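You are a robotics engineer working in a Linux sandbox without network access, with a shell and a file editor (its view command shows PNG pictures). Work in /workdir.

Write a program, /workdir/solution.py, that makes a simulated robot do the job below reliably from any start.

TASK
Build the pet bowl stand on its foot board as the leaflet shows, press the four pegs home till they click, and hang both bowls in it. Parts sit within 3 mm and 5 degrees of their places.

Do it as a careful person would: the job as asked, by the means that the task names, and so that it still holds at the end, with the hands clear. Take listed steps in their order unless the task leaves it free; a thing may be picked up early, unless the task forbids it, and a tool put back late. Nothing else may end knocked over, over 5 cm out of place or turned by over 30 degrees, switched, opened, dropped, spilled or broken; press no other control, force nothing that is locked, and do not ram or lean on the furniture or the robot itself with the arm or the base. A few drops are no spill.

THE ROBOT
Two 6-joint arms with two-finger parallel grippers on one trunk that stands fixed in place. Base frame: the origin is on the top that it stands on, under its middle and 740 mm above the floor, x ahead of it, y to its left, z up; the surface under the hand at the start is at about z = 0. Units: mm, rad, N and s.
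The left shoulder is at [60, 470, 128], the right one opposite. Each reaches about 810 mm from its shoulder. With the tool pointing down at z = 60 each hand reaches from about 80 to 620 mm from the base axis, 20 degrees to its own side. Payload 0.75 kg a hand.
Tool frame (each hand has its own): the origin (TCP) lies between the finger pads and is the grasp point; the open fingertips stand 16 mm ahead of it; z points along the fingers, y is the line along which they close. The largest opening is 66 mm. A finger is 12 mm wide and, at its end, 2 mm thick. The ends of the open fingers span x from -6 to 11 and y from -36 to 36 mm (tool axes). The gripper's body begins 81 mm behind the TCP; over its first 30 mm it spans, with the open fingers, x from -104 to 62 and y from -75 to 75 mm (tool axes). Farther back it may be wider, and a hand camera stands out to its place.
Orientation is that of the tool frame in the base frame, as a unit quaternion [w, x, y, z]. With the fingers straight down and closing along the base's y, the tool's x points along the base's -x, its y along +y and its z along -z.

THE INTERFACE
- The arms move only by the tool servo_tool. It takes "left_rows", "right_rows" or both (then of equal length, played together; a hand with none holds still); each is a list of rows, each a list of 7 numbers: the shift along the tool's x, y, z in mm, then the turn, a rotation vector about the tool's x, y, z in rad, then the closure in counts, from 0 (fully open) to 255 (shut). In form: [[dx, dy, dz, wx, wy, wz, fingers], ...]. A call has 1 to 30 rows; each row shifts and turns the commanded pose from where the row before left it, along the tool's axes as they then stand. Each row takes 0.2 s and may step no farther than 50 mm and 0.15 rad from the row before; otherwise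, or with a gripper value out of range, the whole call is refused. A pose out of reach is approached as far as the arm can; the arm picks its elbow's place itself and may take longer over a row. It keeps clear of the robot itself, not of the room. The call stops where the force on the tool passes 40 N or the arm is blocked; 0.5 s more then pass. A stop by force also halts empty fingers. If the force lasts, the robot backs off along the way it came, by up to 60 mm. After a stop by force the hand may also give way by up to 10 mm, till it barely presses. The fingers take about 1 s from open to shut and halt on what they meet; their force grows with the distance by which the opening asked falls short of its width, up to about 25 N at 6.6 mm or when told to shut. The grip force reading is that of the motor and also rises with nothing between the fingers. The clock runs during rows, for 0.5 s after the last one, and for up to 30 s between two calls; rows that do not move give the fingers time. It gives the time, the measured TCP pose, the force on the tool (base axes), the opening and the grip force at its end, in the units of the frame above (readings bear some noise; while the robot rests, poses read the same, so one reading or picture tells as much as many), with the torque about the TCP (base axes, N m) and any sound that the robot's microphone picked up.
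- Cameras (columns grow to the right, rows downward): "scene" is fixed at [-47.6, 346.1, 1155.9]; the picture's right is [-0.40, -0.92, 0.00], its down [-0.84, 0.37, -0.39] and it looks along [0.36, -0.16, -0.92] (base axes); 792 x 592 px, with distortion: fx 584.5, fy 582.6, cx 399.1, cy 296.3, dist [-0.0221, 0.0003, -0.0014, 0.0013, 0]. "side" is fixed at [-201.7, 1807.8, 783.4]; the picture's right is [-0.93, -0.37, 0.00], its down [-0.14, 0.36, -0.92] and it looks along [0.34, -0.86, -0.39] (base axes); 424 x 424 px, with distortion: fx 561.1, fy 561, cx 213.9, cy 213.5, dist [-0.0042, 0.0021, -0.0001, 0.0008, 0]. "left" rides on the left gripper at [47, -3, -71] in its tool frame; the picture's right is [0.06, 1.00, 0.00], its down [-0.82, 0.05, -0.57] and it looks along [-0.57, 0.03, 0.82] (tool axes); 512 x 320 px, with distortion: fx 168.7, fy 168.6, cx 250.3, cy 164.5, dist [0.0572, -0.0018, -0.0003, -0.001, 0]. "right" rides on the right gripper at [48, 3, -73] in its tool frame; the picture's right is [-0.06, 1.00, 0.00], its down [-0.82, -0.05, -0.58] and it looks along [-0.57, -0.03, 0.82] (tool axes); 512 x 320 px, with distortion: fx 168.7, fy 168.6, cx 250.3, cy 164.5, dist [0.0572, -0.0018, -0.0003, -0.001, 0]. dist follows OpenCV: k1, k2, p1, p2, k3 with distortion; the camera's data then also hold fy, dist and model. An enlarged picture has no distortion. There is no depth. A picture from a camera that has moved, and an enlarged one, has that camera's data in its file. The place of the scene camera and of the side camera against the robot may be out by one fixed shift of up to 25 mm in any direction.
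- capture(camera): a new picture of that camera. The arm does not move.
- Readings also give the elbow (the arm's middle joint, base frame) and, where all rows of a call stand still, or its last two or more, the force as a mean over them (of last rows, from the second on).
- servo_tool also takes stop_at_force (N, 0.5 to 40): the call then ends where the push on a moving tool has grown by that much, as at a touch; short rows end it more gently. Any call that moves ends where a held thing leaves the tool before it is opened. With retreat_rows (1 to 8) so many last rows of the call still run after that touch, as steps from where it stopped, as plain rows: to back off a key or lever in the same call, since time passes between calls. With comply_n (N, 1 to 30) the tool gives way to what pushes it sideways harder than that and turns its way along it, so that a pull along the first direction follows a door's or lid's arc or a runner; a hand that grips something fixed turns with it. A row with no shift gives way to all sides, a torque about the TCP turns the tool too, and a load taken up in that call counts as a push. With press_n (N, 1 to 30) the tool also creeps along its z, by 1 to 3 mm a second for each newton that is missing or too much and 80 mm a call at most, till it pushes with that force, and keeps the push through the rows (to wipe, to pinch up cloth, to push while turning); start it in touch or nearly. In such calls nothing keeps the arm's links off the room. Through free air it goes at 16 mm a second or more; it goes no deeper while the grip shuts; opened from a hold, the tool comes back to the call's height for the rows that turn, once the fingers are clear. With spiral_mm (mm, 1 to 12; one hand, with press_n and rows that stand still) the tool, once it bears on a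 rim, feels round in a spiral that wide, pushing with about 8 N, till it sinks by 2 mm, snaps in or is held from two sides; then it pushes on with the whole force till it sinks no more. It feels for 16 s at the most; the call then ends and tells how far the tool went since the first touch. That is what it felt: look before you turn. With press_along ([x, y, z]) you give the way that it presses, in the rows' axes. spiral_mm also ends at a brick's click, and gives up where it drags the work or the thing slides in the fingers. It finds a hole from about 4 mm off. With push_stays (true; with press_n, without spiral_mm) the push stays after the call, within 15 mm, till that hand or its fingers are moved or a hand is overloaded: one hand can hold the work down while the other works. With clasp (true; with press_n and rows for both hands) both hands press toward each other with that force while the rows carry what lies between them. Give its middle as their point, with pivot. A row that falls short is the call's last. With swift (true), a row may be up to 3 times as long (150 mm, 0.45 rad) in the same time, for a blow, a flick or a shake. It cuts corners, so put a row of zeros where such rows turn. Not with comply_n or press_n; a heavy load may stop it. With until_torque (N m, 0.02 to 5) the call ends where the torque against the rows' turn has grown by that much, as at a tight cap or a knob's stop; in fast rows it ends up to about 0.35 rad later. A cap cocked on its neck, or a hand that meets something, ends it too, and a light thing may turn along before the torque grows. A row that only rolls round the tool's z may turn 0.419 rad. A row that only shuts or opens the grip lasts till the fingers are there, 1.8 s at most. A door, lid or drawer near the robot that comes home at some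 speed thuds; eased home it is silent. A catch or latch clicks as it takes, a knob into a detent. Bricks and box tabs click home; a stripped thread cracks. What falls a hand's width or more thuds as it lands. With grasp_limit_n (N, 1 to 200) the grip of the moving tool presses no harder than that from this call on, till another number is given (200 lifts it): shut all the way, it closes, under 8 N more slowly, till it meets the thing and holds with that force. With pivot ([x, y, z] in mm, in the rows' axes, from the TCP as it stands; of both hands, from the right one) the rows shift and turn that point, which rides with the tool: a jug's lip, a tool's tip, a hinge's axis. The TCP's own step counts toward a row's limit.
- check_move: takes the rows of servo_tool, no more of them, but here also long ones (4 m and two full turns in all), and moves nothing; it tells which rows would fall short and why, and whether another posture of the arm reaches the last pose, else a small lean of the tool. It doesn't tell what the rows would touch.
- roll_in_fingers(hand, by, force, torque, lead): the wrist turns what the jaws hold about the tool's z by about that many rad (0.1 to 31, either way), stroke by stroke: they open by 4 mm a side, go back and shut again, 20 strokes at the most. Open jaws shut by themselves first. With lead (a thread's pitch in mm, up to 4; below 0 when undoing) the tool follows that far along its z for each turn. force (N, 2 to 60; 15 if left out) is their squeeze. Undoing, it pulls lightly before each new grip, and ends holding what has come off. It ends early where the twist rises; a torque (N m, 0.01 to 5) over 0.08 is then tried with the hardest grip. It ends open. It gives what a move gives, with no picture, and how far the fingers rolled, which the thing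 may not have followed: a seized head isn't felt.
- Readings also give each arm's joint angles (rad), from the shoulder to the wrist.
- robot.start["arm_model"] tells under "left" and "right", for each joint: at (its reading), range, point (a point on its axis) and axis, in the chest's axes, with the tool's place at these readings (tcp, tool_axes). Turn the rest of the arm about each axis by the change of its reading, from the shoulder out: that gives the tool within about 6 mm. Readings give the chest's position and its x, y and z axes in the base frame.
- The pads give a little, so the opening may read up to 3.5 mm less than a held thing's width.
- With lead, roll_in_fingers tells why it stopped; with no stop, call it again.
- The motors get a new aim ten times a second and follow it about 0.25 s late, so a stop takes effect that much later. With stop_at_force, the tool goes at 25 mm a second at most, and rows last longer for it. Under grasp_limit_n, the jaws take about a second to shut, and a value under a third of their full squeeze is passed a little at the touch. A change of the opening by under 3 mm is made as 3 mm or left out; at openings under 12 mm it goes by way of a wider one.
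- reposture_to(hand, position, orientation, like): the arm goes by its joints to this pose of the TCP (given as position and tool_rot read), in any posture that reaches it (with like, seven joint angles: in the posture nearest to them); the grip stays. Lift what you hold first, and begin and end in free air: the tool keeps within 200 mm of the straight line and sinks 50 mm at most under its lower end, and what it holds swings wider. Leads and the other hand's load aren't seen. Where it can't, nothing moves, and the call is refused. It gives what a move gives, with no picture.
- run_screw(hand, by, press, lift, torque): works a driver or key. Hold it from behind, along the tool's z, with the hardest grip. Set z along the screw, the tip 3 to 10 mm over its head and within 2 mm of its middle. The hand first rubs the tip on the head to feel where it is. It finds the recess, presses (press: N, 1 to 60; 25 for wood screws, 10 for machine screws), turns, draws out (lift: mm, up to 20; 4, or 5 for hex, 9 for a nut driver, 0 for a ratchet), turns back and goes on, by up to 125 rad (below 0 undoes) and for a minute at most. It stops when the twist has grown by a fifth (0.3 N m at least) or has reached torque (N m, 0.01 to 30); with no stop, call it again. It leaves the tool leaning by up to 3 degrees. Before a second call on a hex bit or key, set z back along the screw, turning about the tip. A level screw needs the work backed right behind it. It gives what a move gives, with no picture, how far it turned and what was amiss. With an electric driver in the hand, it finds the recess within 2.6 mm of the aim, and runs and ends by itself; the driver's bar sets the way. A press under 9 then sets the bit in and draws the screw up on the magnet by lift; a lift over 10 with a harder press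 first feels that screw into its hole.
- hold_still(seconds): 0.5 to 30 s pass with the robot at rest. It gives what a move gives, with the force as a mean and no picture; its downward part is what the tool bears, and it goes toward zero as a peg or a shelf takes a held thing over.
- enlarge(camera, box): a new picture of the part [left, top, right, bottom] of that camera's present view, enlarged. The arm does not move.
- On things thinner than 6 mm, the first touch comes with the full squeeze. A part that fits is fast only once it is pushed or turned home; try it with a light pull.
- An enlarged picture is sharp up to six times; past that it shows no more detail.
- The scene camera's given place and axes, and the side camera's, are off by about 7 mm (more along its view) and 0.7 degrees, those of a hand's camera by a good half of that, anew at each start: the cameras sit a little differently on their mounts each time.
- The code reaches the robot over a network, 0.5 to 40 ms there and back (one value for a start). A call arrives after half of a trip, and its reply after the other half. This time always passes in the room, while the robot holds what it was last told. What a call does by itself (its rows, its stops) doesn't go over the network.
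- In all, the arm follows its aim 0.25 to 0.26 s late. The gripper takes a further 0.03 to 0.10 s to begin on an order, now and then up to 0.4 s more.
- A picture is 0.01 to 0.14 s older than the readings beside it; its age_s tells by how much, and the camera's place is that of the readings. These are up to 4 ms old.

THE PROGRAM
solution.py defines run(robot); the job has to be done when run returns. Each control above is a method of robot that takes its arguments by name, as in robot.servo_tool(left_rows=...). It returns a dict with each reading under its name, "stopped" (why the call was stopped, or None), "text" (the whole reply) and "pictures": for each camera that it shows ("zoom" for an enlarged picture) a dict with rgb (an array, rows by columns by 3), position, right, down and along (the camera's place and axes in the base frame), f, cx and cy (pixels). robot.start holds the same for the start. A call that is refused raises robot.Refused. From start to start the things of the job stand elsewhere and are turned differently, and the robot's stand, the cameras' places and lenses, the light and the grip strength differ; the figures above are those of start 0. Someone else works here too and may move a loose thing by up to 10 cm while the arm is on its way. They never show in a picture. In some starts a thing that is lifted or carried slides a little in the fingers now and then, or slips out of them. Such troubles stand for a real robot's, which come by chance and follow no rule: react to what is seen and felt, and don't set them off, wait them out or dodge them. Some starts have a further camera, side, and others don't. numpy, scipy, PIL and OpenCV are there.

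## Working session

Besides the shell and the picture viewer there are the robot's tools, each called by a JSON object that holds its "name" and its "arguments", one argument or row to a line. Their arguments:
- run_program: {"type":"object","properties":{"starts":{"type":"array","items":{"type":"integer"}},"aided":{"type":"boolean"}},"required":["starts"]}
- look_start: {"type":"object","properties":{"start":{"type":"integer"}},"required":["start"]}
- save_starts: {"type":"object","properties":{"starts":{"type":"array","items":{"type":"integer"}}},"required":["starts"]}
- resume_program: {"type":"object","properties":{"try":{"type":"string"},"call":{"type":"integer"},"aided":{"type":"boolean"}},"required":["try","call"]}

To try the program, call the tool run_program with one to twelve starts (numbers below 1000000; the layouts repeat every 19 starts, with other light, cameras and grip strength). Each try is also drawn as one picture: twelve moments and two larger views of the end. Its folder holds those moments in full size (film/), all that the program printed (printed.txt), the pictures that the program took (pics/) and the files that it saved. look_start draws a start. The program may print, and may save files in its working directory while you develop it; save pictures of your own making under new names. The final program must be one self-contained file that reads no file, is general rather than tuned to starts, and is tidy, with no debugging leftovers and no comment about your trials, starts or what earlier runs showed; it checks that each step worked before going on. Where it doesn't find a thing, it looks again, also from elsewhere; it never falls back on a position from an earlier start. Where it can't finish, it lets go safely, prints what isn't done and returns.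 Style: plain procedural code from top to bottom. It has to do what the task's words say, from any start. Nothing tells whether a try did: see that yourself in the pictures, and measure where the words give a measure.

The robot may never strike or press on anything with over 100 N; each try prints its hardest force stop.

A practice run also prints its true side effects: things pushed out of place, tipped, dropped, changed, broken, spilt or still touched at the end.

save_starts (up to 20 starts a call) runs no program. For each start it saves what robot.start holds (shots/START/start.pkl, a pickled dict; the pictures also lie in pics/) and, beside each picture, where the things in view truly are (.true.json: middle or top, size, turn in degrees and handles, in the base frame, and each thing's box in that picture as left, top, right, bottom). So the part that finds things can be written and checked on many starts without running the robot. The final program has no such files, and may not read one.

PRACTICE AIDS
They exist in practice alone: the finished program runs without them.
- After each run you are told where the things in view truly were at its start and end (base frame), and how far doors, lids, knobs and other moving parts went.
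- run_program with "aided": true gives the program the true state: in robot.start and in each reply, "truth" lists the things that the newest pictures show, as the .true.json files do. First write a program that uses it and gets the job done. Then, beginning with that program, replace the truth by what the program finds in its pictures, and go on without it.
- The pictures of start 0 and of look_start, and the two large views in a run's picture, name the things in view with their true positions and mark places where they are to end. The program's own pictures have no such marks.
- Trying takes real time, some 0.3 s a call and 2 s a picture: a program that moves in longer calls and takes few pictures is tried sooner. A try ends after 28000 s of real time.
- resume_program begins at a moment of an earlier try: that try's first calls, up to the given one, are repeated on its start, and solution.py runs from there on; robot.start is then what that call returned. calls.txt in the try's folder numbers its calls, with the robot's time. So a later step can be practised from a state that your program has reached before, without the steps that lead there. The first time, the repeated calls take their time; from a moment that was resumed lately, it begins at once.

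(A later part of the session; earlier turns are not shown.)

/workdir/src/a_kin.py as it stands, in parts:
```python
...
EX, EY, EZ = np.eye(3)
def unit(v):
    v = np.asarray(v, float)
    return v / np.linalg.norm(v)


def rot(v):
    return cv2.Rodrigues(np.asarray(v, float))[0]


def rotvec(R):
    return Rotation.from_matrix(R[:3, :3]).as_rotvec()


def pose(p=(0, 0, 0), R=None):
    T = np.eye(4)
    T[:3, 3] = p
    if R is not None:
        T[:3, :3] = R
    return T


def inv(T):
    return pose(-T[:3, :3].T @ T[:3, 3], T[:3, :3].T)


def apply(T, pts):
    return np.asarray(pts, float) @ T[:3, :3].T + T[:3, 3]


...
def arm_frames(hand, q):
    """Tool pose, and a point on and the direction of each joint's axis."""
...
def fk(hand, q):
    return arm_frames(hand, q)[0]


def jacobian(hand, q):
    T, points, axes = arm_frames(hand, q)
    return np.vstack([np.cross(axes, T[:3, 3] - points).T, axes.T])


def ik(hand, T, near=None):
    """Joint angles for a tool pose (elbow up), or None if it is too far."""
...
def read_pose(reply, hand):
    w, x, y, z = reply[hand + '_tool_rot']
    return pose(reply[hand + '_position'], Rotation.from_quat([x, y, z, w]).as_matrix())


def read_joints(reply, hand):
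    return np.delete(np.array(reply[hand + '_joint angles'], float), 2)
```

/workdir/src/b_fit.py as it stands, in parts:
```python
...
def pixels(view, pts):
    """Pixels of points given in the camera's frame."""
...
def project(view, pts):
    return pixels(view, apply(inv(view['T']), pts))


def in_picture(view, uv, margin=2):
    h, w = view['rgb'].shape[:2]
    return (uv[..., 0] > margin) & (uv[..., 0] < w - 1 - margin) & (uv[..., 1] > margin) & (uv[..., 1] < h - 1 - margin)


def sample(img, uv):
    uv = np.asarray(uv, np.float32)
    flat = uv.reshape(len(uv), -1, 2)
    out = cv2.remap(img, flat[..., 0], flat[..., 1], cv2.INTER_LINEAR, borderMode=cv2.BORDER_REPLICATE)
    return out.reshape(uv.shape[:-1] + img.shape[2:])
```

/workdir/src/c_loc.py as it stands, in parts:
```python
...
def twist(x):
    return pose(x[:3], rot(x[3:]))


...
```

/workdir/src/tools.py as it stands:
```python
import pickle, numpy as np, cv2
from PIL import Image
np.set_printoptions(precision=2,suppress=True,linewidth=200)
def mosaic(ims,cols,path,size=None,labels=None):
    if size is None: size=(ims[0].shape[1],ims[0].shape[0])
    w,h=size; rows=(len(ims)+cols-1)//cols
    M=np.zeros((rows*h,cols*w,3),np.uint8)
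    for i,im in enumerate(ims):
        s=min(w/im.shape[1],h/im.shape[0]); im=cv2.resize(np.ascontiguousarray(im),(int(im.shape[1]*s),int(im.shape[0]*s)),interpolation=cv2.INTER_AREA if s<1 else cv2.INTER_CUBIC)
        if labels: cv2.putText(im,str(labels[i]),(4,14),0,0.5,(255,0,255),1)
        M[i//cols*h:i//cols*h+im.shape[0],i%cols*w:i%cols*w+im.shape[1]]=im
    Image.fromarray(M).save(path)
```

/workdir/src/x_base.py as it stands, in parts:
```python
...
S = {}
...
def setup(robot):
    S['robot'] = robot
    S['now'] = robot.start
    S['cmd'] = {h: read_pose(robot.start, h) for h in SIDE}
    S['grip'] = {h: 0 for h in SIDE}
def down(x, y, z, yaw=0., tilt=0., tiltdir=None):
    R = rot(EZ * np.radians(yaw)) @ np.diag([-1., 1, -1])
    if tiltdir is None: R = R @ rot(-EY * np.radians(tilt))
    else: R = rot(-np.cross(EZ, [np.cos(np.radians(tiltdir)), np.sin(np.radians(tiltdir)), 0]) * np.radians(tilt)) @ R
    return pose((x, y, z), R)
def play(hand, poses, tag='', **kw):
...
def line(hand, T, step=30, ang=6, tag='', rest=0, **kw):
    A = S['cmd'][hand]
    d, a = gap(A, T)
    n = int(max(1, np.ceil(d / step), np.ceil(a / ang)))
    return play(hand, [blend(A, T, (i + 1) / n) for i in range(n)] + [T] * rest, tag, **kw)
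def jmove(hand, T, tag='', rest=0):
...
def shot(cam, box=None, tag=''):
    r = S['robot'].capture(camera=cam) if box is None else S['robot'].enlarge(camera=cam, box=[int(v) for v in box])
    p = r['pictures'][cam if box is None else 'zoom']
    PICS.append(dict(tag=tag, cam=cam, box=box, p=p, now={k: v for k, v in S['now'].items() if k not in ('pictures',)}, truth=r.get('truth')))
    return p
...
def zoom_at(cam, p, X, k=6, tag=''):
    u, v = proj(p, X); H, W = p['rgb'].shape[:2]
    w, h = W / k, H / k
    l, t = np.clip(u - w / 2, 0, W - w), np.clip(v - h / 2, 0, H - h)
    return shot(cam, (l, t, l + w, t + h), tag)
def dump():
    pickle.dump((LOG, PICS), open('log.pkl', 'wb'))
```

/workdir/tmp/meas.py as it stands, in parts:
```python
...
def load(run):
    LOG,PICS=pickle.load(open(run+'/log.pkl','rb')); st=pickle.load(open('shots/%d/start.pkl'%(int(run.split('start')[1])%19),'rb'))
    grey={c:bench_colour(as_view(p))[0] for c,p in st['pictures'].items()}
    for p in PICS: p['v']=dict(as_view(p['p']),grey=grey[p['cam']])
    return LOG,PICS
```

```bash
cd /workdir && cat runs/007_start9/pics/010_left.json; echo; cat > tmp/e.py <<'E'
np.set_printoptions(suppress=True,linewidth=170,precision=1)
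def fine_q(r,h):
    q=read_joints(r,h); T,P,A=arm_frames(h,q); M=read_pose(r,h); J=jacobian(h,q)
    H=np.vstack([np.eye(6)/3e-4,J[:3]/.05,J[3:]/6e-4]); y=np.r_[np.zeros(6),(M[:3,3]-T[:3,3])/.05,rotvec(M@inv(T))/6e-4]
    return q+np.linalg.lstsq(H,y,rcond=None)[0]
def run(robot):
    setup(robot)
    h='left'; rng=np.random.default_rng(0)
    Q=lambda: fine_q(S['now'],h)
    def rep(T):
        t=S['now']['t']; x,y,z,w=Rotation.from_matrix(T[:3,:3]).as_quat()
        S['now']=robot.reposture_to(hand=h,position=[float(v) for v in T[:3,3]],orientation=[float(v) for v in(w,x,y,z)],like=[float(v) for v in np.insert(ik(h,T),2,0)]); S['cmd'][h]=T
    def show(tag):
        r=S['now']; print(tag,'t %.1f'%r['t'],(ik(h,S['cmd'][h])-Q())*1e3,read_pose(r,h)[:3,3]-S['cmd'][h][:3,3],r['left_contact_force'],r['left_moment'])
    T0=down(330,130,110,0); rep(T0); show('rep'); q=ik(h,T0)
    for s in(1,-1):
        d=s*np.array([.03,.06,.05,.04,.04,.04])*[1,-1,1,1,1,1]
        play(h,[fk(h,q+d)]*3); play(h,[fk(h,q)]); show('step')
        for w in(.5,.5,1,2,5,20):
            t=time.time(); S['now']=robot.hold_still(seconds=w); show(' %.2f'%(time.time()-t))
    for reps in(1,2):
      for s in(1,-1):
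        d=s*np.array([.007,.025,.015,.009,.009,.007])*[1,-1,1,1,1,1]
        play(h,[fk(h,q+3*d)]*3)
        play(h,[fk(h,q+d*a*(-1)**i) for i,a in enumerate(np.linspace(1.5,.5,7)) for _ in range(reps)]+[T0]); show('dither%d'%reps)
        S['now']=robot.hold_still(seconds=3); show('   ')
    print('slow ramps')
    for j in range(6):
        L=[]
        for k in list(range(1,7))+list(range(5,-7,-1))+list(range(-5,1)):
            c=q.copy(); c[j]+=k*[.003,.008,.005,.003,.003,.003][j]; play(h,[fk(h,c)]); L.append((Q()-q)[j]*1e3)
        print(j,np.array(L))
E
cat src/a_kin.py src/b_fit.py src/c_loc.py src/x_base.py tmp/e.py > solution.py
```

```text
{"position": [171.8, 296.5, 234.0], "right": [0.5868, 0.7091, -0.3909], "down": [0.7216, -0.677, -0.1449], "along": [-0.3674, -0.197, -0.9089], "f": 168.7, "cx": 250.3, "cy": 164.5, "fy": 168.6, "dist": [0.0572, -0.0018, -0.0003, -0.001, 0], "model": "radial", "age_s": 0.038}
```

{"name": "run_program", "arguments": {
  "starts": [9]
}}

```text
start 9: the program ran to its end; ended at 203 s after 173 calls; force stops 0; side effects: none; picture: runs/009_start9/film.png
truly, at the start (base frame, mm): foot board middle [169.0, 216.0, 12.0], turned 15.0 degrees; stand leg middle [177.0, -307.0, 15.0], turned -151.0 degrees; stand leg middle [263.0, -301.0, 15.0], turned -170.0 degrees; stand leg middle [312.0, -254.0, 15.0], turned -170.0 degrees; stand leg middle [369.0, -286.0, 15.0], turned -178.0 degrees; long rail middle [407.0, 188.0, 14.0], turned -89.0 degrees; end rail middle [402.0, 565.0, 14.0], turned -175.0 degrees; long rail middle [448.0, 189.0, 14.0], turned -89.0 degrees; end rail middle [382.0, 646.0, 14.0], turned 146.0 degrees; narrow cross rail middle [515.0, -256.0, 10.0], turned 162.0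 degrees; two-hole stand top middle [350.0, 448.0, 7.0], turned -1.0 degrees; steel pet bowl middle [171.0, -85.0, 20.0], turned -111.0 degrees; steel pet bowl middle [410.0, -116.0, 20.0], turned -89.0 degrees; dark peg middle [500.0, 253.0, 25.0], turned -93.0 degrees; dark peg middle [498.0, 209.0, 25.0], turned -93.0 degrees; dark peg middle [380.0, -7.0, 7.0], turned 144.0 degrees
truly, at the end (base frame, mm): foot board middle [169.0, 216.0, 12.0], turned 15.0 degrees; stand leg middle [177.0, -307.0, 15.0], turned -151.0 degrees; stand leg middle [263.0, -301.0, 15.0], turned -170.0 degrees; stand leg middle [312.0, -254.0, 15.0], turned -170.0 degrees; stand leg middle [369.0, -286.0, 15.0], turned -178.0 degrees; long rail middle [407.0, 188.0, 14.0], turned -89.0 degrees; end rail middle [402.0, 565.0, 14.0], turned -175.0 degrees; long rail middle [448.0, 189.0, 14.0], turned -89.0 degrees; end rail middle [382.0, 646.0, 14.0], turned 146.0 degrees; narrow cross rail middle [515.0, -256.0, 10.0], turned 162.0 degrees; two-hole stand top middle [350.0, 448.0, 7.0], turned -1.0 degrees; steel pet bowl middle [171.0, -85.0, 20.0], turned -111.0 degrees; steel pet bowl middle [410.0, -116.0, 20.0], turned -89.0 degrees; dark peg middle [500.0, 253.0, 25.0], turned -93.0 degrees; dark peg middle [498.0, 209.0, 25.0], turned -93.0 degrees; dark peg middle [380.0, -7.0, 7.0], turned 144.0 degrees
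37.0 [  8.1 -45.6   4.2   0.5   7.5  12.9] [  3.8   1.1 -18.7] [5.8, -7.2, -0.7] [-0.12, -0.21, -0.06]
 0.40 t 38.0 [  6.4 -42.1  -0.1  -1.6   7.5  11.5] [  2.2   1.3 -18.4] [6.9, -6.8, -1.7] [-0.08, -0.12, -0.06]
 0.39 t 39.0 [  6.3 -41.8  -0.5  -1.7   7.2  11.5] [  2.    1.4 -18.3] [6.2, -5.4, -1.0] [-0.07, -0.13, -0.01]
 0.60 t 40.5 [  6.1 -40.9  -1.3  -1.7   6.5  11.4] [  1.7   1.6 -18.2] [5.2, -6.1, -1.4] [-0.09, -0.12, -0.07]
 1.16 t 43.0 [  5.7 -40.8  -1.7  -1.7   5.9  11.4] [  1.4   1.7 -18.2] [4.5, -5.8, -0.9] [-0.04, -0.09, -0.04]
 2.11 t 48.6 [  5.3 -37.1  -3.7  -1.8   6.1  11.3] [  1.    1.9 -17.2] [2.8, -3.8, -1.9] [-0.12, -0.1, -0.04]
 7.54 t 69.1 [  4.5 -29.8  -5.1  -3.2   4.2   9.6] [  0.2   1.9 -14.4] [1.9, -1.9, -0.9] [-0.02, -0.04, 0.0]
dither1 t 72.3 [  2.5 -15.4  -1.7  -2.   -1.4   2.3] [-0.2  1.3 -7.1] [2.5, -1.9, 0.6] [0.1, 0.04, 0.0]
    t 75.8 [  2.5 -15.8  -2.3  -2.3  -1.6   2.4] [-0.4  1.5 -7.5] [1.9, -1.6, 0.4] [0.07, 0.07, 0.0]
dither1 t 79.1 [ -1.3 -31.3  -3.7   0.1   1.7   0.7] [ -1.4   0.9 -14.6] [3.3, -4.1, -0.8] [0.07, 0.04, -0.01]
    t 82.6 [ -1.4 -29.4  -5.1  -0.2   2.3   0.7] [ -1.6   1.  -14.2] [3.7, -3.3, -0.6] [0.07, 0.03, 0.0]
dither2 t 87.2 [ -0.4 -21.6  -3.6  -1.4  -2.9   2.5] [ -1.6   1.4 -10.4] [0.7, -1.3, -0.1] [0.08, -0.03, -0.03]
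    t 90.8 [  0.3 -21.4  -3.9  -1.8  -3.1   2.7] [ -1.6   1.6 -10.4] [0.4, -1.1, -0.1] [0.07, 0.0, -0.04]
dither2 t 95.4 [  0.1 -26.6  -3.8   2.8   1.6  -1.2] [ -0.5   1.5 -12.6] [0.5, 0.3, -1.8] [-0.13, -0.04, -0.02]
    t 98.9 [ -1.3 -25.8  -3.7   3.4   0.5  -1.1] [ -0.9   1.3 -12.3] [1.6, -2.4, -1.5] [-0.06, -0.01, 0.02]
slow ramps
0 [  1.9   4.6   5.9   9.2  12.9  18.5  18.6  18.   10.8   8.1   4.    3.1  -0.8  -1.2  -7.4  -9.8 -12.3 -13.2 -13.3 -13.2 -13.2 -10.3  -7.7  -3.6]
1 [23.4 23.3 25.1 33.9 43.6 51.2 52.  52.  51.5 51.1 47.8 45.8 34.1 22.8 16.  12.7  1.7 -8.5 -8.6 -8.6 -8.6 -8.1 -2.4  2.1]
2 [  5.8   7.8  10.8  15.1  16.3  22.7  22.9  23.3  21.2  18.6  12.5  11.9   7.1   1.4  -6.1  -9.1 -19.2 -19.5 -19.7 -19.7 -12.1  -9.8  -6.9  -6. ]
3 [  1.9   1.9   6.6   6.9  14.2  13.6  13.6  13.6  13.8   4.9   4.9   4.9   4.8  -3.6  -3.9  -3.9 -12.5 -12.5 -12.  -12.5 -11.9  -5.5  -5.5  -5.5]
4 [  1.3   0.6   0.7   8.2   9.6   9.8   9.1   9.2   9.3   9.3   9.2   1.    0.4   1.1  -4.4  -5.8 -11.3 -11.4 -12.9 -13.  -12.8  -7.6  -7.6  -4.3]
5 [ -0.6  -0.6   2.9   6.4   6.4   6.4   6.4   6.4   6.4   6.4   6.4   4.9   5.    5.   -7.6  -9.6  -9.6 -12.7 -12.6 -12.9  -9.3  -9.3  -9.3  -2.6]
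```

```bash
cd /workdir
python3 - <<'E'
s=open('/workdir/tmp/e.py').read()
s=s[:s.index("    T0=down(330,130")]+'''
    for T0 in(down(330,130,110,0),down(200,300,110,60)):
        rep(T0); q=ik(h,T0); print(q)
        for name,ex,prof in(('A',[.02,-.06,-.035,.025,.025,.02],[1,1,0,0]),('B',[.02,-.06,-.035,.025,.025,.02],[1,1,.5,0,0]),('C',[.012,-.05,-.028,.018,.018,.015],[1,0]),('D',[.02,-.06,-.035,.025,.025,.02],[1,1,.6,.35,.15,0,0])):
            L=[];P=[]
            for i in range(8):
                g=q+rng.normal(size=6)*.004
                play(h,[fk(h,g+np.array(ex)*k) for k in prof]); L.append((g-Q())*1e3); P.append(fk(h,g)[:3,3]-read_pose(S['now'],h)[:3,3])
            L=np.array(L[1:]); P=np.array(P[1:]); a=Q(); S['now']=robot.hold_still(seconds=2)
            print(name,L.mean(0),L.std(0),'mm',np.round(P.std(0)*10),'creep',(Q()-a)*1e3)
        for i in range(3):
            play(h,[fk(h,q+np.array(ex)*k) for k in[1,1,.5,0,0]]); a=Q(); c=q.copy()
            c+=np.array([.002,0,-.005,.002,.002,.002])
            play(h,[fk(h,c+np.eye(6)[1]*k) for k in(0,.005,.01,.015)]); print('drop',(Q()-a)*1e3)
'''
open('/workdir/tmp/e.py','w').write(s)
E
cat src/a_kin.py src/b_fit.py src/c_loc.py src/x_base.py tmp/e.py > solution.py
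```

```text
(no output)
```

{"name": "run_program", "arguments": {
  "starts": [9]
}}

```text
start 9: the program ran to its end; ended at 131 s after 86 calls; force stops 0; side effects: none; picture: runs/010_start9/film.png
truly, at the start (base frame, mm): foot board middle [169.0, 216.0, 12.0], turned 15.0 degrees; stand leg middle [177.0, -307.0, 15.0], turned -151.0 degrees; stand leg middle [263.0, -301.0, 15.0], turned -170.0 degrees; stand leg middle [312.0, -254.0, 15.0], turned -170.0 degrees; stand leg middle [369.0, -286.0, 15.0], turned -178.0 degrees; long rail middle [407.0, 188.0, 14.0], turned -89.0 degrees; end rail middle [402.0, 565.0, 14.0], turned -175.0 degrees; long rail middle [448.0, 189.0, 14.0], turned -89.0 degrees; end rail middle [382.0, 646.0, 14.0], turned 146.0 degrees; narrow cross rail middle [515.0, -256.0, 10.0], turned 162.0 degrees; two-hole stand top middle [350.0, 448.0, 7.0], turned -1.0 degrees; steel pet bowl middle [171.0, -85.0, 20.0], turned -111.0 degrees; steel pet bowl middle [410.0, -116.0, 20.0], turned -89.0 degrees; dark peg middle [500.0, 253.0, 25.0], turned -93.0 degrees; dark peg middle [498.0, 209.0, 25.0], turned -93.0 degrees; dark peg middle [380.0, -7.0, 7.0], turned 144.0 degrees
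truly, at the end (base frame, mm): foot board middle [169.0, 216.0, 12.0], turned 15.0 degrees; stand leg middle [177.0, -307.0, 15.0], turned -151.0 degrees; stand leg middle [263.0, -301.0, 15.0], turned -170.0 degrees; stand leg middle [312.0, -254.0, 15.0], turned -170.0 degrees; stand leg middle [369.0, -286.0, 15.0], turned -178.0 degrees; long rail middle [407.0, 188.0, 14.0], turned -89.0 degrees; end rail middle [402.0, 565.0, 14.0], turned -175.0 degrees; long rail middle [448.0, 189.0, 14.0], turned -89.0 degrees; end rail middle [382.0, 646.0, 14.0], turned 146.0 degrees; narrow cross rail middle [515.0, -256.0, 10.0], turned 162.0 degrees; two-hole stand top middle [350.0, 448.0, 7.0], turned -1.0 degrees; steel pet bowl middle [171.0, -85.0, 20.0], turned -111.0 degrees; steel pet bowl middle [410.0, -116.0, 20.0], turned -89.0 degrees; dark peg middle [500.0, 253.0, 25.0], turned -93.0 degrees; dark peg middle [498.0, 209.0, 25.0], turned -93.0 degrees; dark peg middle [380.0, -7.0, 7.0], turned 144.0 degrees
[ 0.9  0.3  1.6 -0.   1.3  0.9]
A [ 0.3 -3.2  3.7 -2.  -7.2  0.4] [2.  3.2 8.9 1.4 6.9 2.4] mm [14.  9. 16.] creep [-0.2  0.4  4.6 -0.  -2.7 -0. ]
B [-1.1 -5.9  4.  -2.  -5.5 -1.5] [2.1 2.2 4.2 1.3 3.5 2.5] mm [ 6. 10.  7.] creep [-1.   1.5  1.1 -0.2 -0.3  0.2]
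C [-1.7 -7.   5.4 -5.  -4.6  0.7] [1.7 2.  3.9 1.4 2.5 3.1] mm [9. 4. 9.] creep [-0.4  0.4  4.4 -1.8 -2.4  0. ]
D [-0.6 -4.2 -0.1 -2.5 -2.6  0.3] [1.2 1.9 1.6 1.4 2.3 2.9] mm [6. 5. 8.] creep [-0.2  0.6  0.3 -0.3  0.6 -0.4]
drop [ 1.4 16.1  0.  -1.8 -0.1  2. ]
drop [-1.1 16.3  1.   0.1 -0.4  0.2]
drop [-0.9 19.3  1.5 -1.4 -5.7 -0.1]
[ 0.9 -0.4  2.4 -0.   1.2  1.9]
A [-5.2  3.1 -0.3 -4.  -2.5 -3. ] [3.8 3.1 2.  2.1 3.1 4.6] mm [6. 4. 9.] creep [-2.   0.1  1.3 -0.5 -1.3 -2.5]
B [-0.9  4.5 -0.8 -4.2 -2.6  1.6] [0.9 3.1 0.5 1.  3.3 2.4] mm [5. 5. 7.] creep [-0.3  1.2  0.9 -0.3 -0.  -0. ]
C [-5.3  8.9  0.3 -3.1 -5.9 -4.9] [2.4 2.  2.1 1.9 2.4 2.7] mm [4. 7. 4.] creep [-2.9  1.9  1.9 -0.2 -1.5 -2.2]
D [-2.5  4.2  1.2 -2.7 -4.1 -2.8] [2.8 2.4 1.8 1.5 2.3 3.9] mm [5. 3. 4.] creep [-0.1  0.8  1.3 -0.5 -0.3  0. ]
drop [-0.4 17.5  0.6 -0.2 -1.5 -0.1]
drop [-1.3 17.   0.5  3.1 -2.6 -3.2]
drop [ 1.6 14.4  3.5  0.3 -3.7  1.9]
```

```bash
cd /workdir
cat > tmp/e.py <<'E'
np.set_printoptions(suppress=True,linewidth=170,precision=1)
def rep(h,T):
    x,y,z,w=Rotation.from_matrix(T[:3,:3]).as_quat()
    S['now']=S['robot'].reposture_to(hand=h,position=[float(v) for v in T[:3,3]],orientation=[float(v) for v in(w,x,y,z)],like=[float(v) for v in np.insert(ik(h,T),2,0)]); S['cmd'][h]=T
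def frame(p,z,x): 
    z=unit(z); y=unit(np.cross(z,x)); return pose(p,np.c_[np.cross(y,z),y,z])
def run(robot):
    setup(robot)
    sc=robot.start['pictures']['scene']; eye=np.array(sc['position'])
    rep('right',down(250,-350,220))
    for h,T in(('left',down(150,230,130,20)),):
        rep(h,T)
        for g in(0,60,120,180,225,255):
            S['grip'][h]=g; play(h,[T]); play(h,[T]*2); shot(h,tag='g%d'%g); shot(h,(150,100,350,225),tag='z%d'%g)
    h='left'; S['grip'][h]=0
    p=np.array([250,-30,330.]); ray=unit(p-eye); z=unit(np.cross(ray,EX)); z*=-np.sign(z[1])
    for i,x in enumerate((-ray,np.cross(ray,z),-np.cross(ray,z))):
        T=frame(p,z,x); q=ik(h,T); print(q)
        if i==0: jmove(h,T,rest=6)
        else: line(h,T,rest=2)
        zoom_at('scene',sc,p-z*90,3,tag='body')
        if i==1: line(h,frame(p,z,-ray))
    jmove(h,down(250,200,260))
    A=frame((300,-10,200),(0,.5,-1),(0,1,0)); jmove('right',A,rest=1)
    for tilt in(.5,1):
        Bf=frame((300,130,200),(0,-tilt,-1),(0,-1,0)); jmove(h,Bf,rest=1)
        for y in range(110,10,-15):
            Bf=pose((300,y,200),Bf[:3,:3]); r=line(h,Bf,rest=1); print(tilt,y,read_pose(r,h)[:3,3],read_pose(r,'right')[:3,3],r['left_contact_force'],r['text'][:r['text'].index('t: ')])
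            if r['stopped']: S['cmd'][h]=read_pose(r,h); break
        zoom_at('scene',sc,[300,0,250],3,tag='both')
        line(h,pose((300,130,200),Bf[:3,:3]))
    dump()
E
cat src/a_kin.py src/b_fit.py src/c_loc.py src/x_base.py tmp/e.py > solution.py
```

```text
(no output)
```

{"name": "run_program", "arguments": {
  "starts": [9]
}}

```text
start 9: the program ran to its end; ended at 61 s after 55 calls; force stops 0; side effects: none; picture: runs/011_start9/film.png
truly, at the start (base frame, mm): foot board middle [169.0, 216.0, 12.0], turned 15.0 degrees; stand leg middle [177.0, -307.0, 15.0], turned -151.0 degrees; stand leg middle [263.0, -301.0, 15.0], turned -170.0 degrees; stand leg middle [312.0, -254.0, 15.0], turned -170.0 degrees; stand leg middle [369.0, -286.0, 15.0], turned -178.0 degrees; long rail middle [407.0, 188.0, 14.0], turned -89.0 degrees; end rail middle [402.0, 565.0, 14.0], turned -175.0 degrees; long rail middle [448.0, 189.0, 14.0], turned -89.0 degrees; end rail middle [382.0, 646.0, 14.0], turned 146.0 degrees; narrow cross rail middle [515.0, -256.0, 10.0], turned 162.0 degrees; two-hole stand top middle [350.0, 448.0, 7.0], turned -1.0 degrees; steel pet bowl middle [171.0, -85.0, 20.0], turned -111.0 degrees; steel pet bowl middle [410.0, -116.0, 20.0], turned -89.0 degrees; dark peg middle [500.0, 253.0, 25.0], turned -93.0 degrees; dark peg middle [498.0, 209.0, 25.0], turned -93.0 degrees; dark peg middle [380.0, -7.0, 7.0], turned 144.0 degrees
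truly, at the end (base frame, mm): foot board middle [169.0, 216.0, 12.0], turned 15.0 degrees; stand leg middle [177.0, -307.0, 15.0], turned -151.0 degrees; stand leg middle [263.0, -301.0, 15.0], turned -170.0 degrees; stand leg middle [312.0, -254.0, 15.0], turned -170.0 degrees; stand leg middle [369.0, -286.0, 15.0], turned -178.0 degrees; long rail middle [407.0, 188.0, 14.0], turned -89.0 degrees; end rail middle [402.0, 565.0, 14.0], turned -175.0 degrees; long rail middle [448.0, 189.0, 14.0], turned -89.0 degrees; end rail middle [382.0, 646.0, 14.0], turned 146.0 degrees; narrow cross rail middle [515.0, -256.0, 10.0], turned 162.0 degrees; two-hole stand top middle [350.0, 448.0, 7.0], turned -1.0 degrees; steel pet bowl middle [171.0, -85.0, 20.0], turned -111.0 degrees; steel pet bowl middle [410.0, -116.0, 20.0], turned -89.0 degrees; dark peg middle [500.0, 253.0, 25.0], turned -93.0 degrees; dark peg middle [498.0, 209.0, 25.0], turned -93.0 degrees; dark peg middle [380.0, -7.0, 7.0], turned 144.0 degrees
[1.  0.1 1.9 2.5 1.  0.6]
[ 1.   0.1  1.9  2.5  1.  -1. ]
[1.  0.1 1.9 2.5 1.  2.2]
0.5 110 [297.  112.7 193.7] [300.8 -12.3 193.4] [-4.3, 6.2, -1.8] 
0.5 95 [297.9  97.3 193.3] [300.8 -12.2 193.4] [-3.2, 5.9, -2.2] 
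0.5 80 [299.8  81.6 192.5] [300.8 -12.1 193.4] [-4.6, 6.0, -3.4] 
0.5 65 [301.3  67.4 193.6] [300.9 -12.  193.4] [-3.9, 6.1, -3.7] 
0.5 50 [301.2  52.7 193.4] [300.9 -11.9 193.4] [-4.8, 7.3, -4.1] 
0.5 35 [300.4  37.7 192.8] [300.9 -11.8 193.4] [-4.9, 7.2, -2.4] 
0.5 20 [300.3  22.3 191.7] [300.9 -11.7 193.3] [-4.9, 7.6, -3.7] 
1 110 [298.5 112.9 194.8] [300.6 -11.3 193.1] [-4.0, 5.3, -2.2] 
1 95 [297.4  98.3 194.5] [300.6 -11.3 193.1] [-5.2, 5.3, -1.9] 
1 80 [297.4  83.5 193.5] [300.6 -11.2 193. ] [-3.8, 6.8, -2.2] 
1 65 [297.6  68.1 192.5] [300.6 -11.1 193. ] [-4.2, 6.2, -1.6] 
1 50 [298.6  53.4 192.3] [300.6 -11.1 192.9] [-4.1, 6.8, -1.7] 
1 35 [298.3  38.1 191.4] [300.6 -11.  192.8] [-4.6, 6.3, -0.2] 
1 20 [298.1  22.6 192.4] [300.6 -11.  192.8] [-4.0, 6.6, -2.0]
```

```bash
cd /workdir && cat > tmp/t2.py <<'E'
exec(open('tmp/meas.py').read())
LOG,PICS=load('runs/011_start9')
ims=[]
for p in PICS:
    if p['tag']=='body':
        v=p['v']; im=p['p']['rgb'].copy(); im=(255*(im/255.)**.6).astype(np.uint8); T=read_pose(p['now'],'left'); T[:3,3]-=[12+9,11,-10]
        ray=unit(T[:3,3]-v['T'][:3,3]); k=0 if abs(ray@T[:3,0])<.5 else 1
        for a in range(-100,101,50):
            for z in range(-200,21,50):
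                X=np.zeros(3); X[k]=a; X[2]=z; u=project(v,apply(T,X)).astype(int); cv2.circle(im,tuple(map(int,u)),2,(255,0,0) if a>=0 else(0,0,255),-1)
        ims.append(im)
ims=ims[:3]+[[p['p']['rgb'] for p in PICS if p['tag']=='both'][0]]
Image.fromarray(np.vstack([np.hstack(ims[:2]),np.hstack(ims[2:])])).save('tmp/a.png')
g=[(255*(p['p']['rgb']/255.)**.7).astype(np.uint8) for p in PICS if p['tag'][0] in'gz']
Image.fromarray(np.vstack([np.hstack(g[0:6:2]),np.hstack(g[6::2]),np.hstack(g[1:6:2]),np.hstack(g[7::2])])).save('tmp/b.png')
print([p['now']['left_gripper_width'] for p in PICS if p['tag'][0]=='g'])
E
python3 tmp/t2.py
```

```text
[66.1, 50.2, 35.0, 19.0, 8.0, 0.0]
```

View /workdir/tmp/a.png

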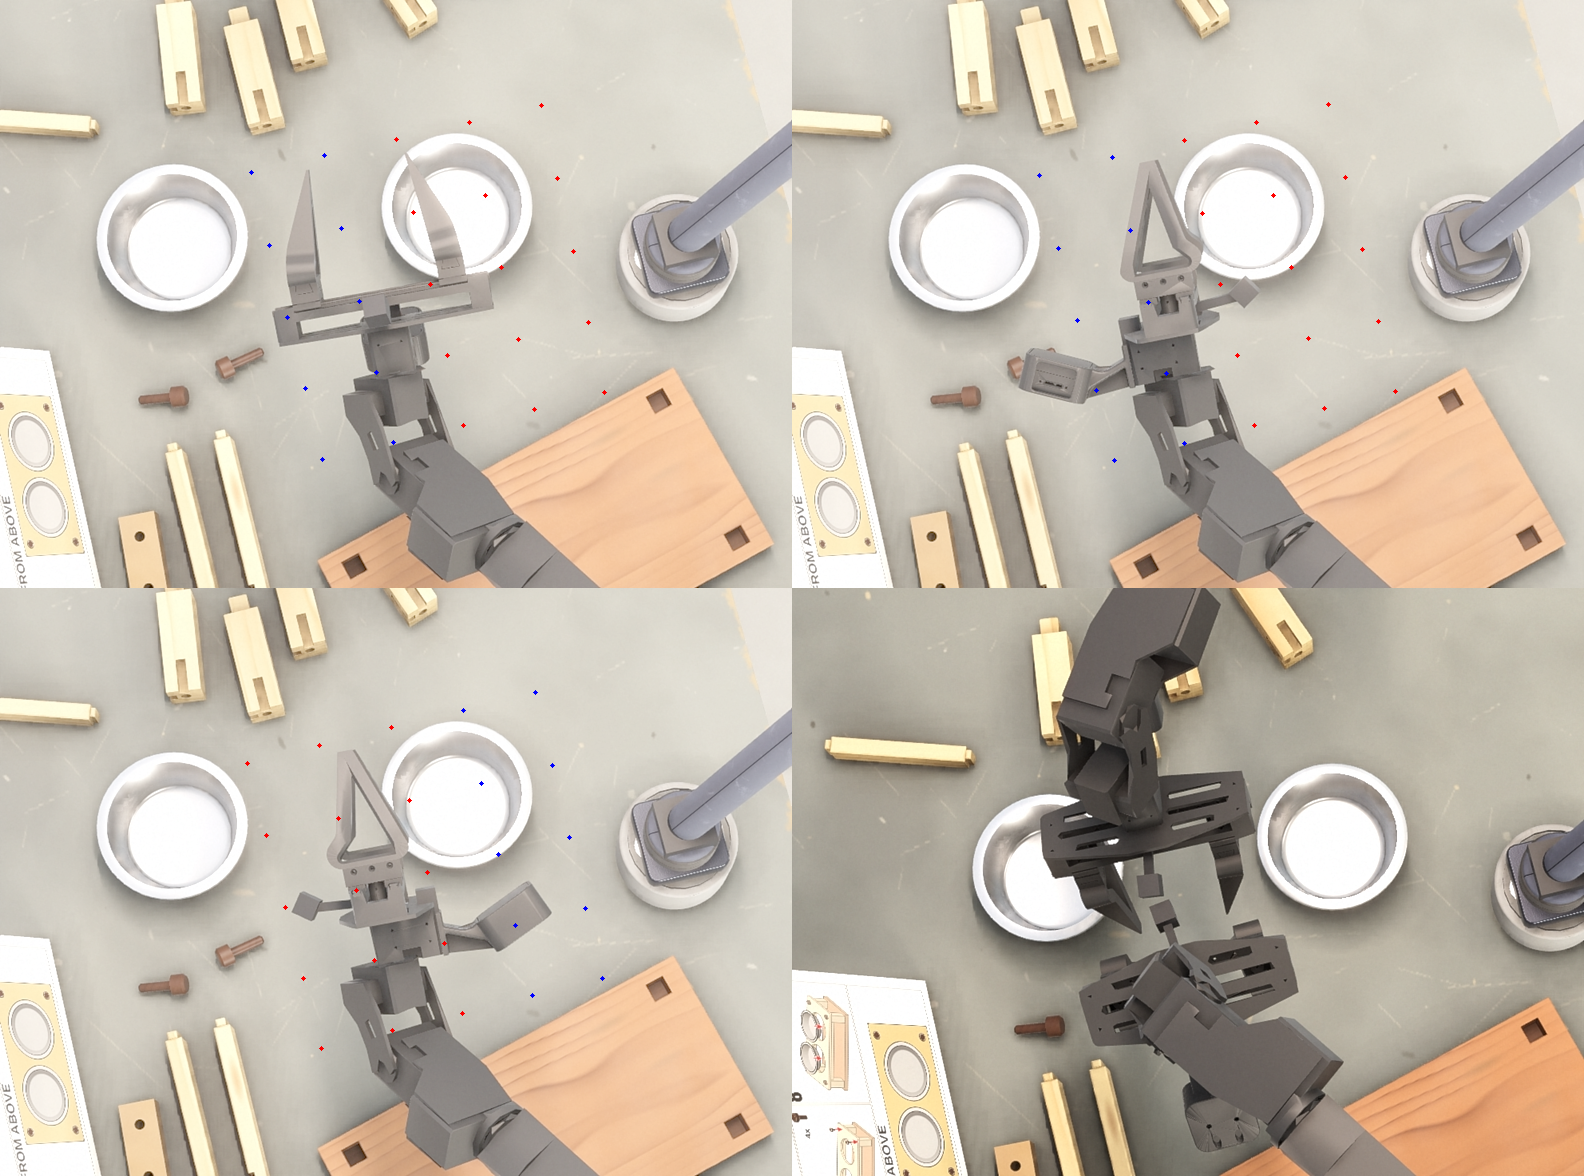

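View /workdir/tmp/b.png

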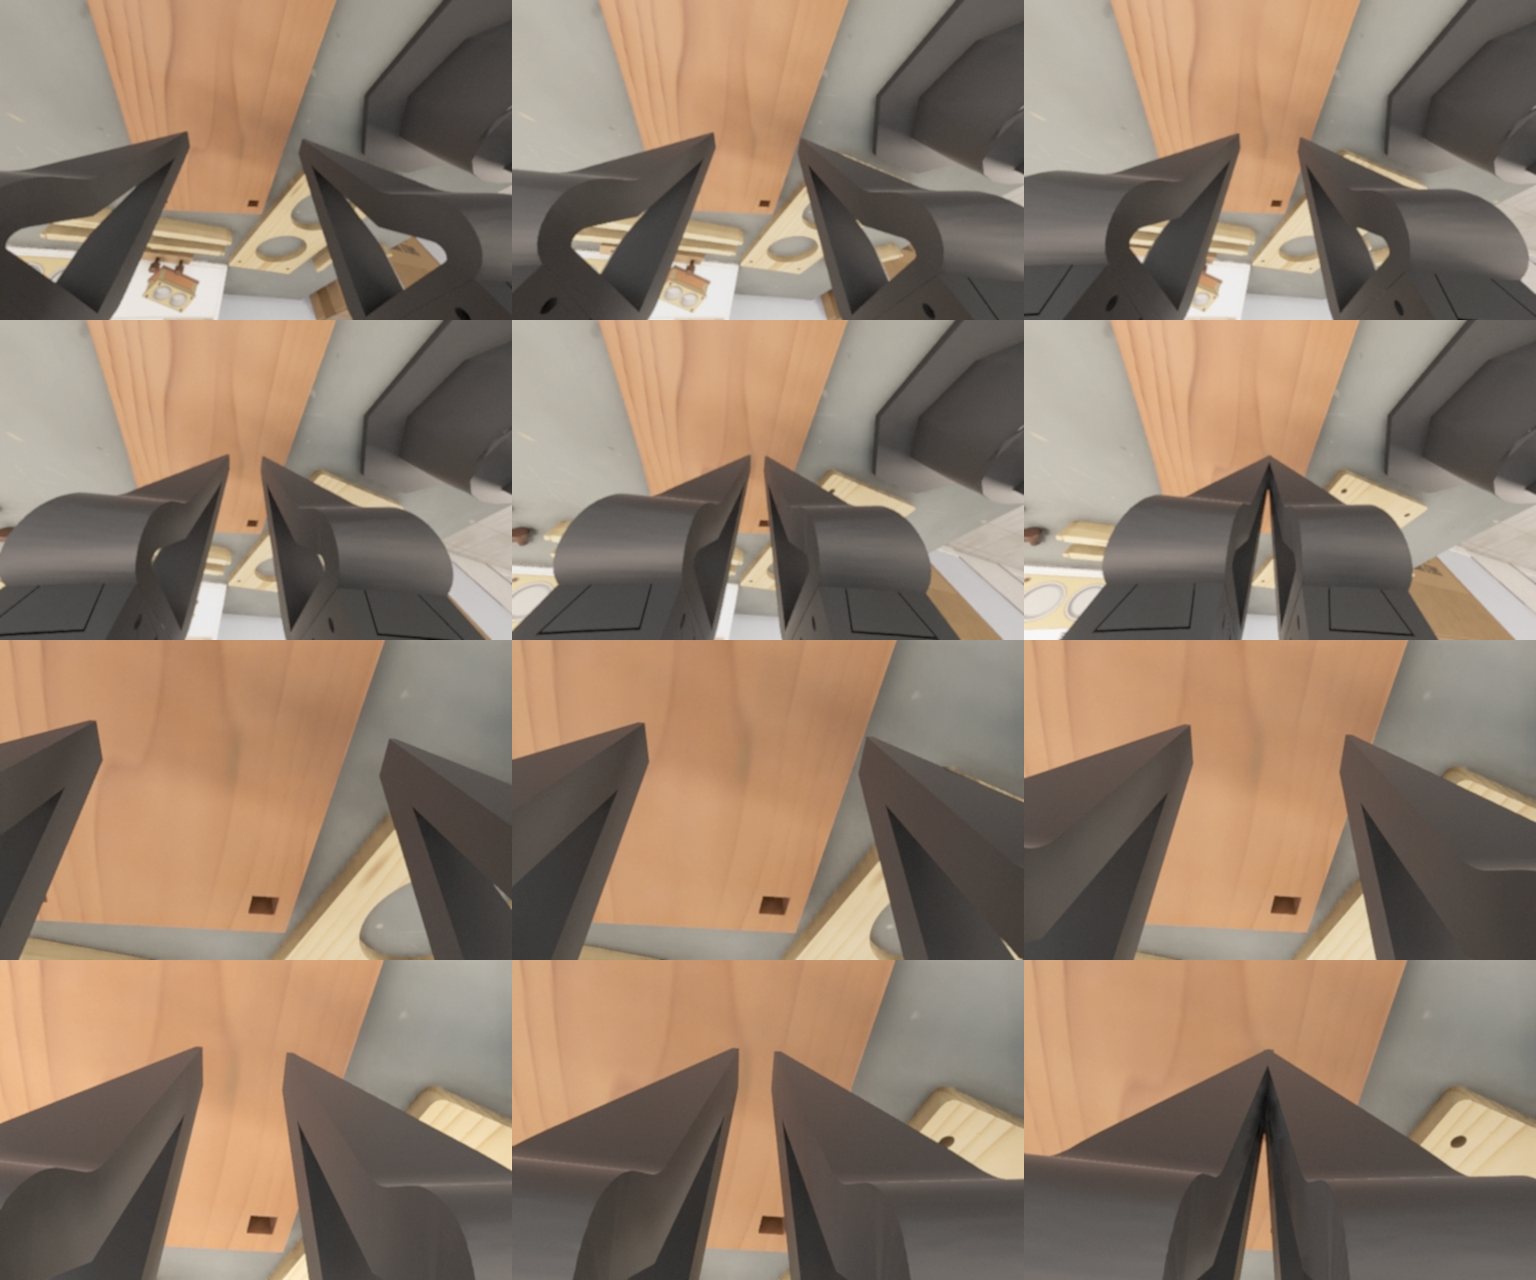

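```bash
cd /workdir && ls -la --time-style=full-iso runs/006_start*/printed.txt | awk '{print $7,$9}'; cat > tmp/t2.py <<'E'
exec(open('tmp/meas.py').read())
from scipy.optimize import least_squares
np.set_printoptions(suppress=True,linewidth=170,precision=2)
LOG,PICS=load('runs/011_start9')
V=[p for p in PICS if p['tag'][0] in 'gz']
M=inv(read_pose(V[0]['now'],'left'))@V[0]['v']['T']@twist(np.array([1.31,-2.92,-2.87,-.0057,.0255,-.0379]))
W=[66,50.3,35,19,8,0]
# hand-picked corners (right finger, left finger) in the zoom pictures 0,2,4
pk={'A':{0:((391,99),(96,81)),2:((325,95),(166,85)),4:((265,91),(226,88))},'B':{0:((380,136),(102,119)),2:((316,132),(168,123)),4:((260,129),(227,127))}}
def r0(x):
    Mx=pose(R=rot(EZ*x[6]))@M; r=[]
    for k,(n,d) in enumerate(pk.items()):
        for i,pp in d.items():
            for s,u in zip((1,-1),pp):
                P=x[3*k:3*k+3]*[1,s,1]+[0,s*W[i]/2,0]; r+=list(pixels(V[2*i+1]['v'],apply(inv(Mx),P))-u)
    return np.array(r)
s=least_squares(r0,[9,0,16,-2,0,16,0]); print(s.x,s.fun.std())
x0=s.x; M=pose(R=rot(EZ*x0[6]))@M; print(M)
def wires(x,sg,w):
    A,B=x[6:9],x[9:12]; Ao=x[12:15]; C=np.r_[x[15:17],-30]; D=np.r_[x[17:19],-45]
    return [(a*[1,sg,1]+[0,sg*w/2,0],b*[1,sg,1]+[0,sg*w/2,0]) for a,b in((C,Ao),(A,B),(B,D))]
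def pts(x,i,p):
    Mi=inv(M@twist(x[:6]*[1,1,1,.01,.01,.01])); U=[];N=[]
    for sg in(1,-1):
        for (a,b),n in zip(wires(x,sg,W[i]),(20,6,25)):
            t=np.linspace(.12,.9,n)[:,None]; P=a+(b-a)*t; u=pixels(p['v'],apply(Mi,P)); d=pixels(p['v'],apply(Mi,P+(b-a)*.001))-u
            U.append(u); N.append(d[:,::-1]*[1,-1]/np.linalg.norm(d,axis=1,keepdims=True)*-sg)
    return np.vstack(U),np.vstack(N)
x=np.r_[np.zeros(6),x0[:6],x0[:3]+[0,1.5,0],17,17,-17,3]
for R in(10,6,3,2,1.5):
    obs=[]
    for k,p in enumerate(V[:10]):
        u,n=pts(x,k//2,p); z=2.56 if k%2 else 1; sx=np.arange(-R*z,R*z+.1,.25)
        g=sample(p['v']['rgb'][...,0],u[:,None]+sx[None,:,None]*n[:,None]); d=g[:,2:]-g[:,:-2]; d*=np.sign(np.median(g[:,-1]-g[:,0])); j=d.argmax(1)
        ok=in_picture(p['v'],u,4)&(d.max(1)>6)&(j>0)&(j<d.shape[1]-1); obs.append((ok,u+sx[1+j][:,None]*n,n,z))
    def r(x,sp=False):
        o=[((pts(x,k//2,V[k])[0]-m)*n).sum(1)[ok]/z for k,(ok,m,n,z) in enumerate(obs)]
        return o if sp else np.r_[np.concatenate(o),x[:6]*2,(x[6:12]-x0[:6])*.3,(x[[12,14]]-x[[6,8]])*3]
    s=least_squares(r,x,loss='soft_l1',f_scale=.3); x=s.x; print(R,len(s.fun),np.median(np.abs(s.fun)))
print(x); print([round(float(np.median(o)),2) for o in r(x,True)])
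print(M@twist(x[:6]*[1,1,1,.01,.01,.01]))
Mf=M@twist(x[:6]*[1,1,1,.01,.01,.01]); pickle.dump(Mf,open('tmp/mount9.pkl','wb'))
E
python3 tmp/t2.py
```

```text
18:12:05.200833740 runs/006_start0/printed.txt
18:11:54.660833295 runs/006_start1/printed.txt
18:12:07.140833821 runs/006_start11/printed.txt
18:11:54.118286159 runs/006_start13/printed.txt
18:12:05.557760931 runs/006_start14/printed.txt
18:12:17.559202205 runs/006_start2/printed.txt
18:12:07.116833820 runs/006_start4/printed.txt
18:11:54.080332912 runs/006_start6/printed.txt
18:11:54.344833282 runs/006_start7/printed.txt
18:12:17.096653374 runs/006_start9/printed.txt
[ 8.89  0.49 16.66 -0.4  -0.01 15.57  0.04] 0.7910253225395445
[[  0.07  -0.81  -0.58  52.14]
 [  1.     0.06   0.04  -0.78]
 [  0.    -0.58   0.82 -73.57]
 [  0.     0.     0.     1.  ]]
10 922 0.17589475564261867
6 898 0.17585184418223804
3 888 0.18521826183834145
2 886 0.1901720357564628
1.5 886 0.2111979799299824
[  0.31   0.01   0.01  -0.02   0.27   0.19   9.39  -0.02  16.11  -0.68  -0.03  16.32   9.4    1.3   16.11  18.19  22.77 -22.88   6.27]
[0.04, 0.03, 0.01, -0.11, 0.01, -0.05, -0.0, -0.04, 0.02, 0.02]
[[  0.07  -0.81  -0.58  52.14]
 [  1.     0.05   0.04  -0.48]
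 [ -0.    -0.58   0.82 -73.57]
 [  0.     0.     0.     1.  ]]
```

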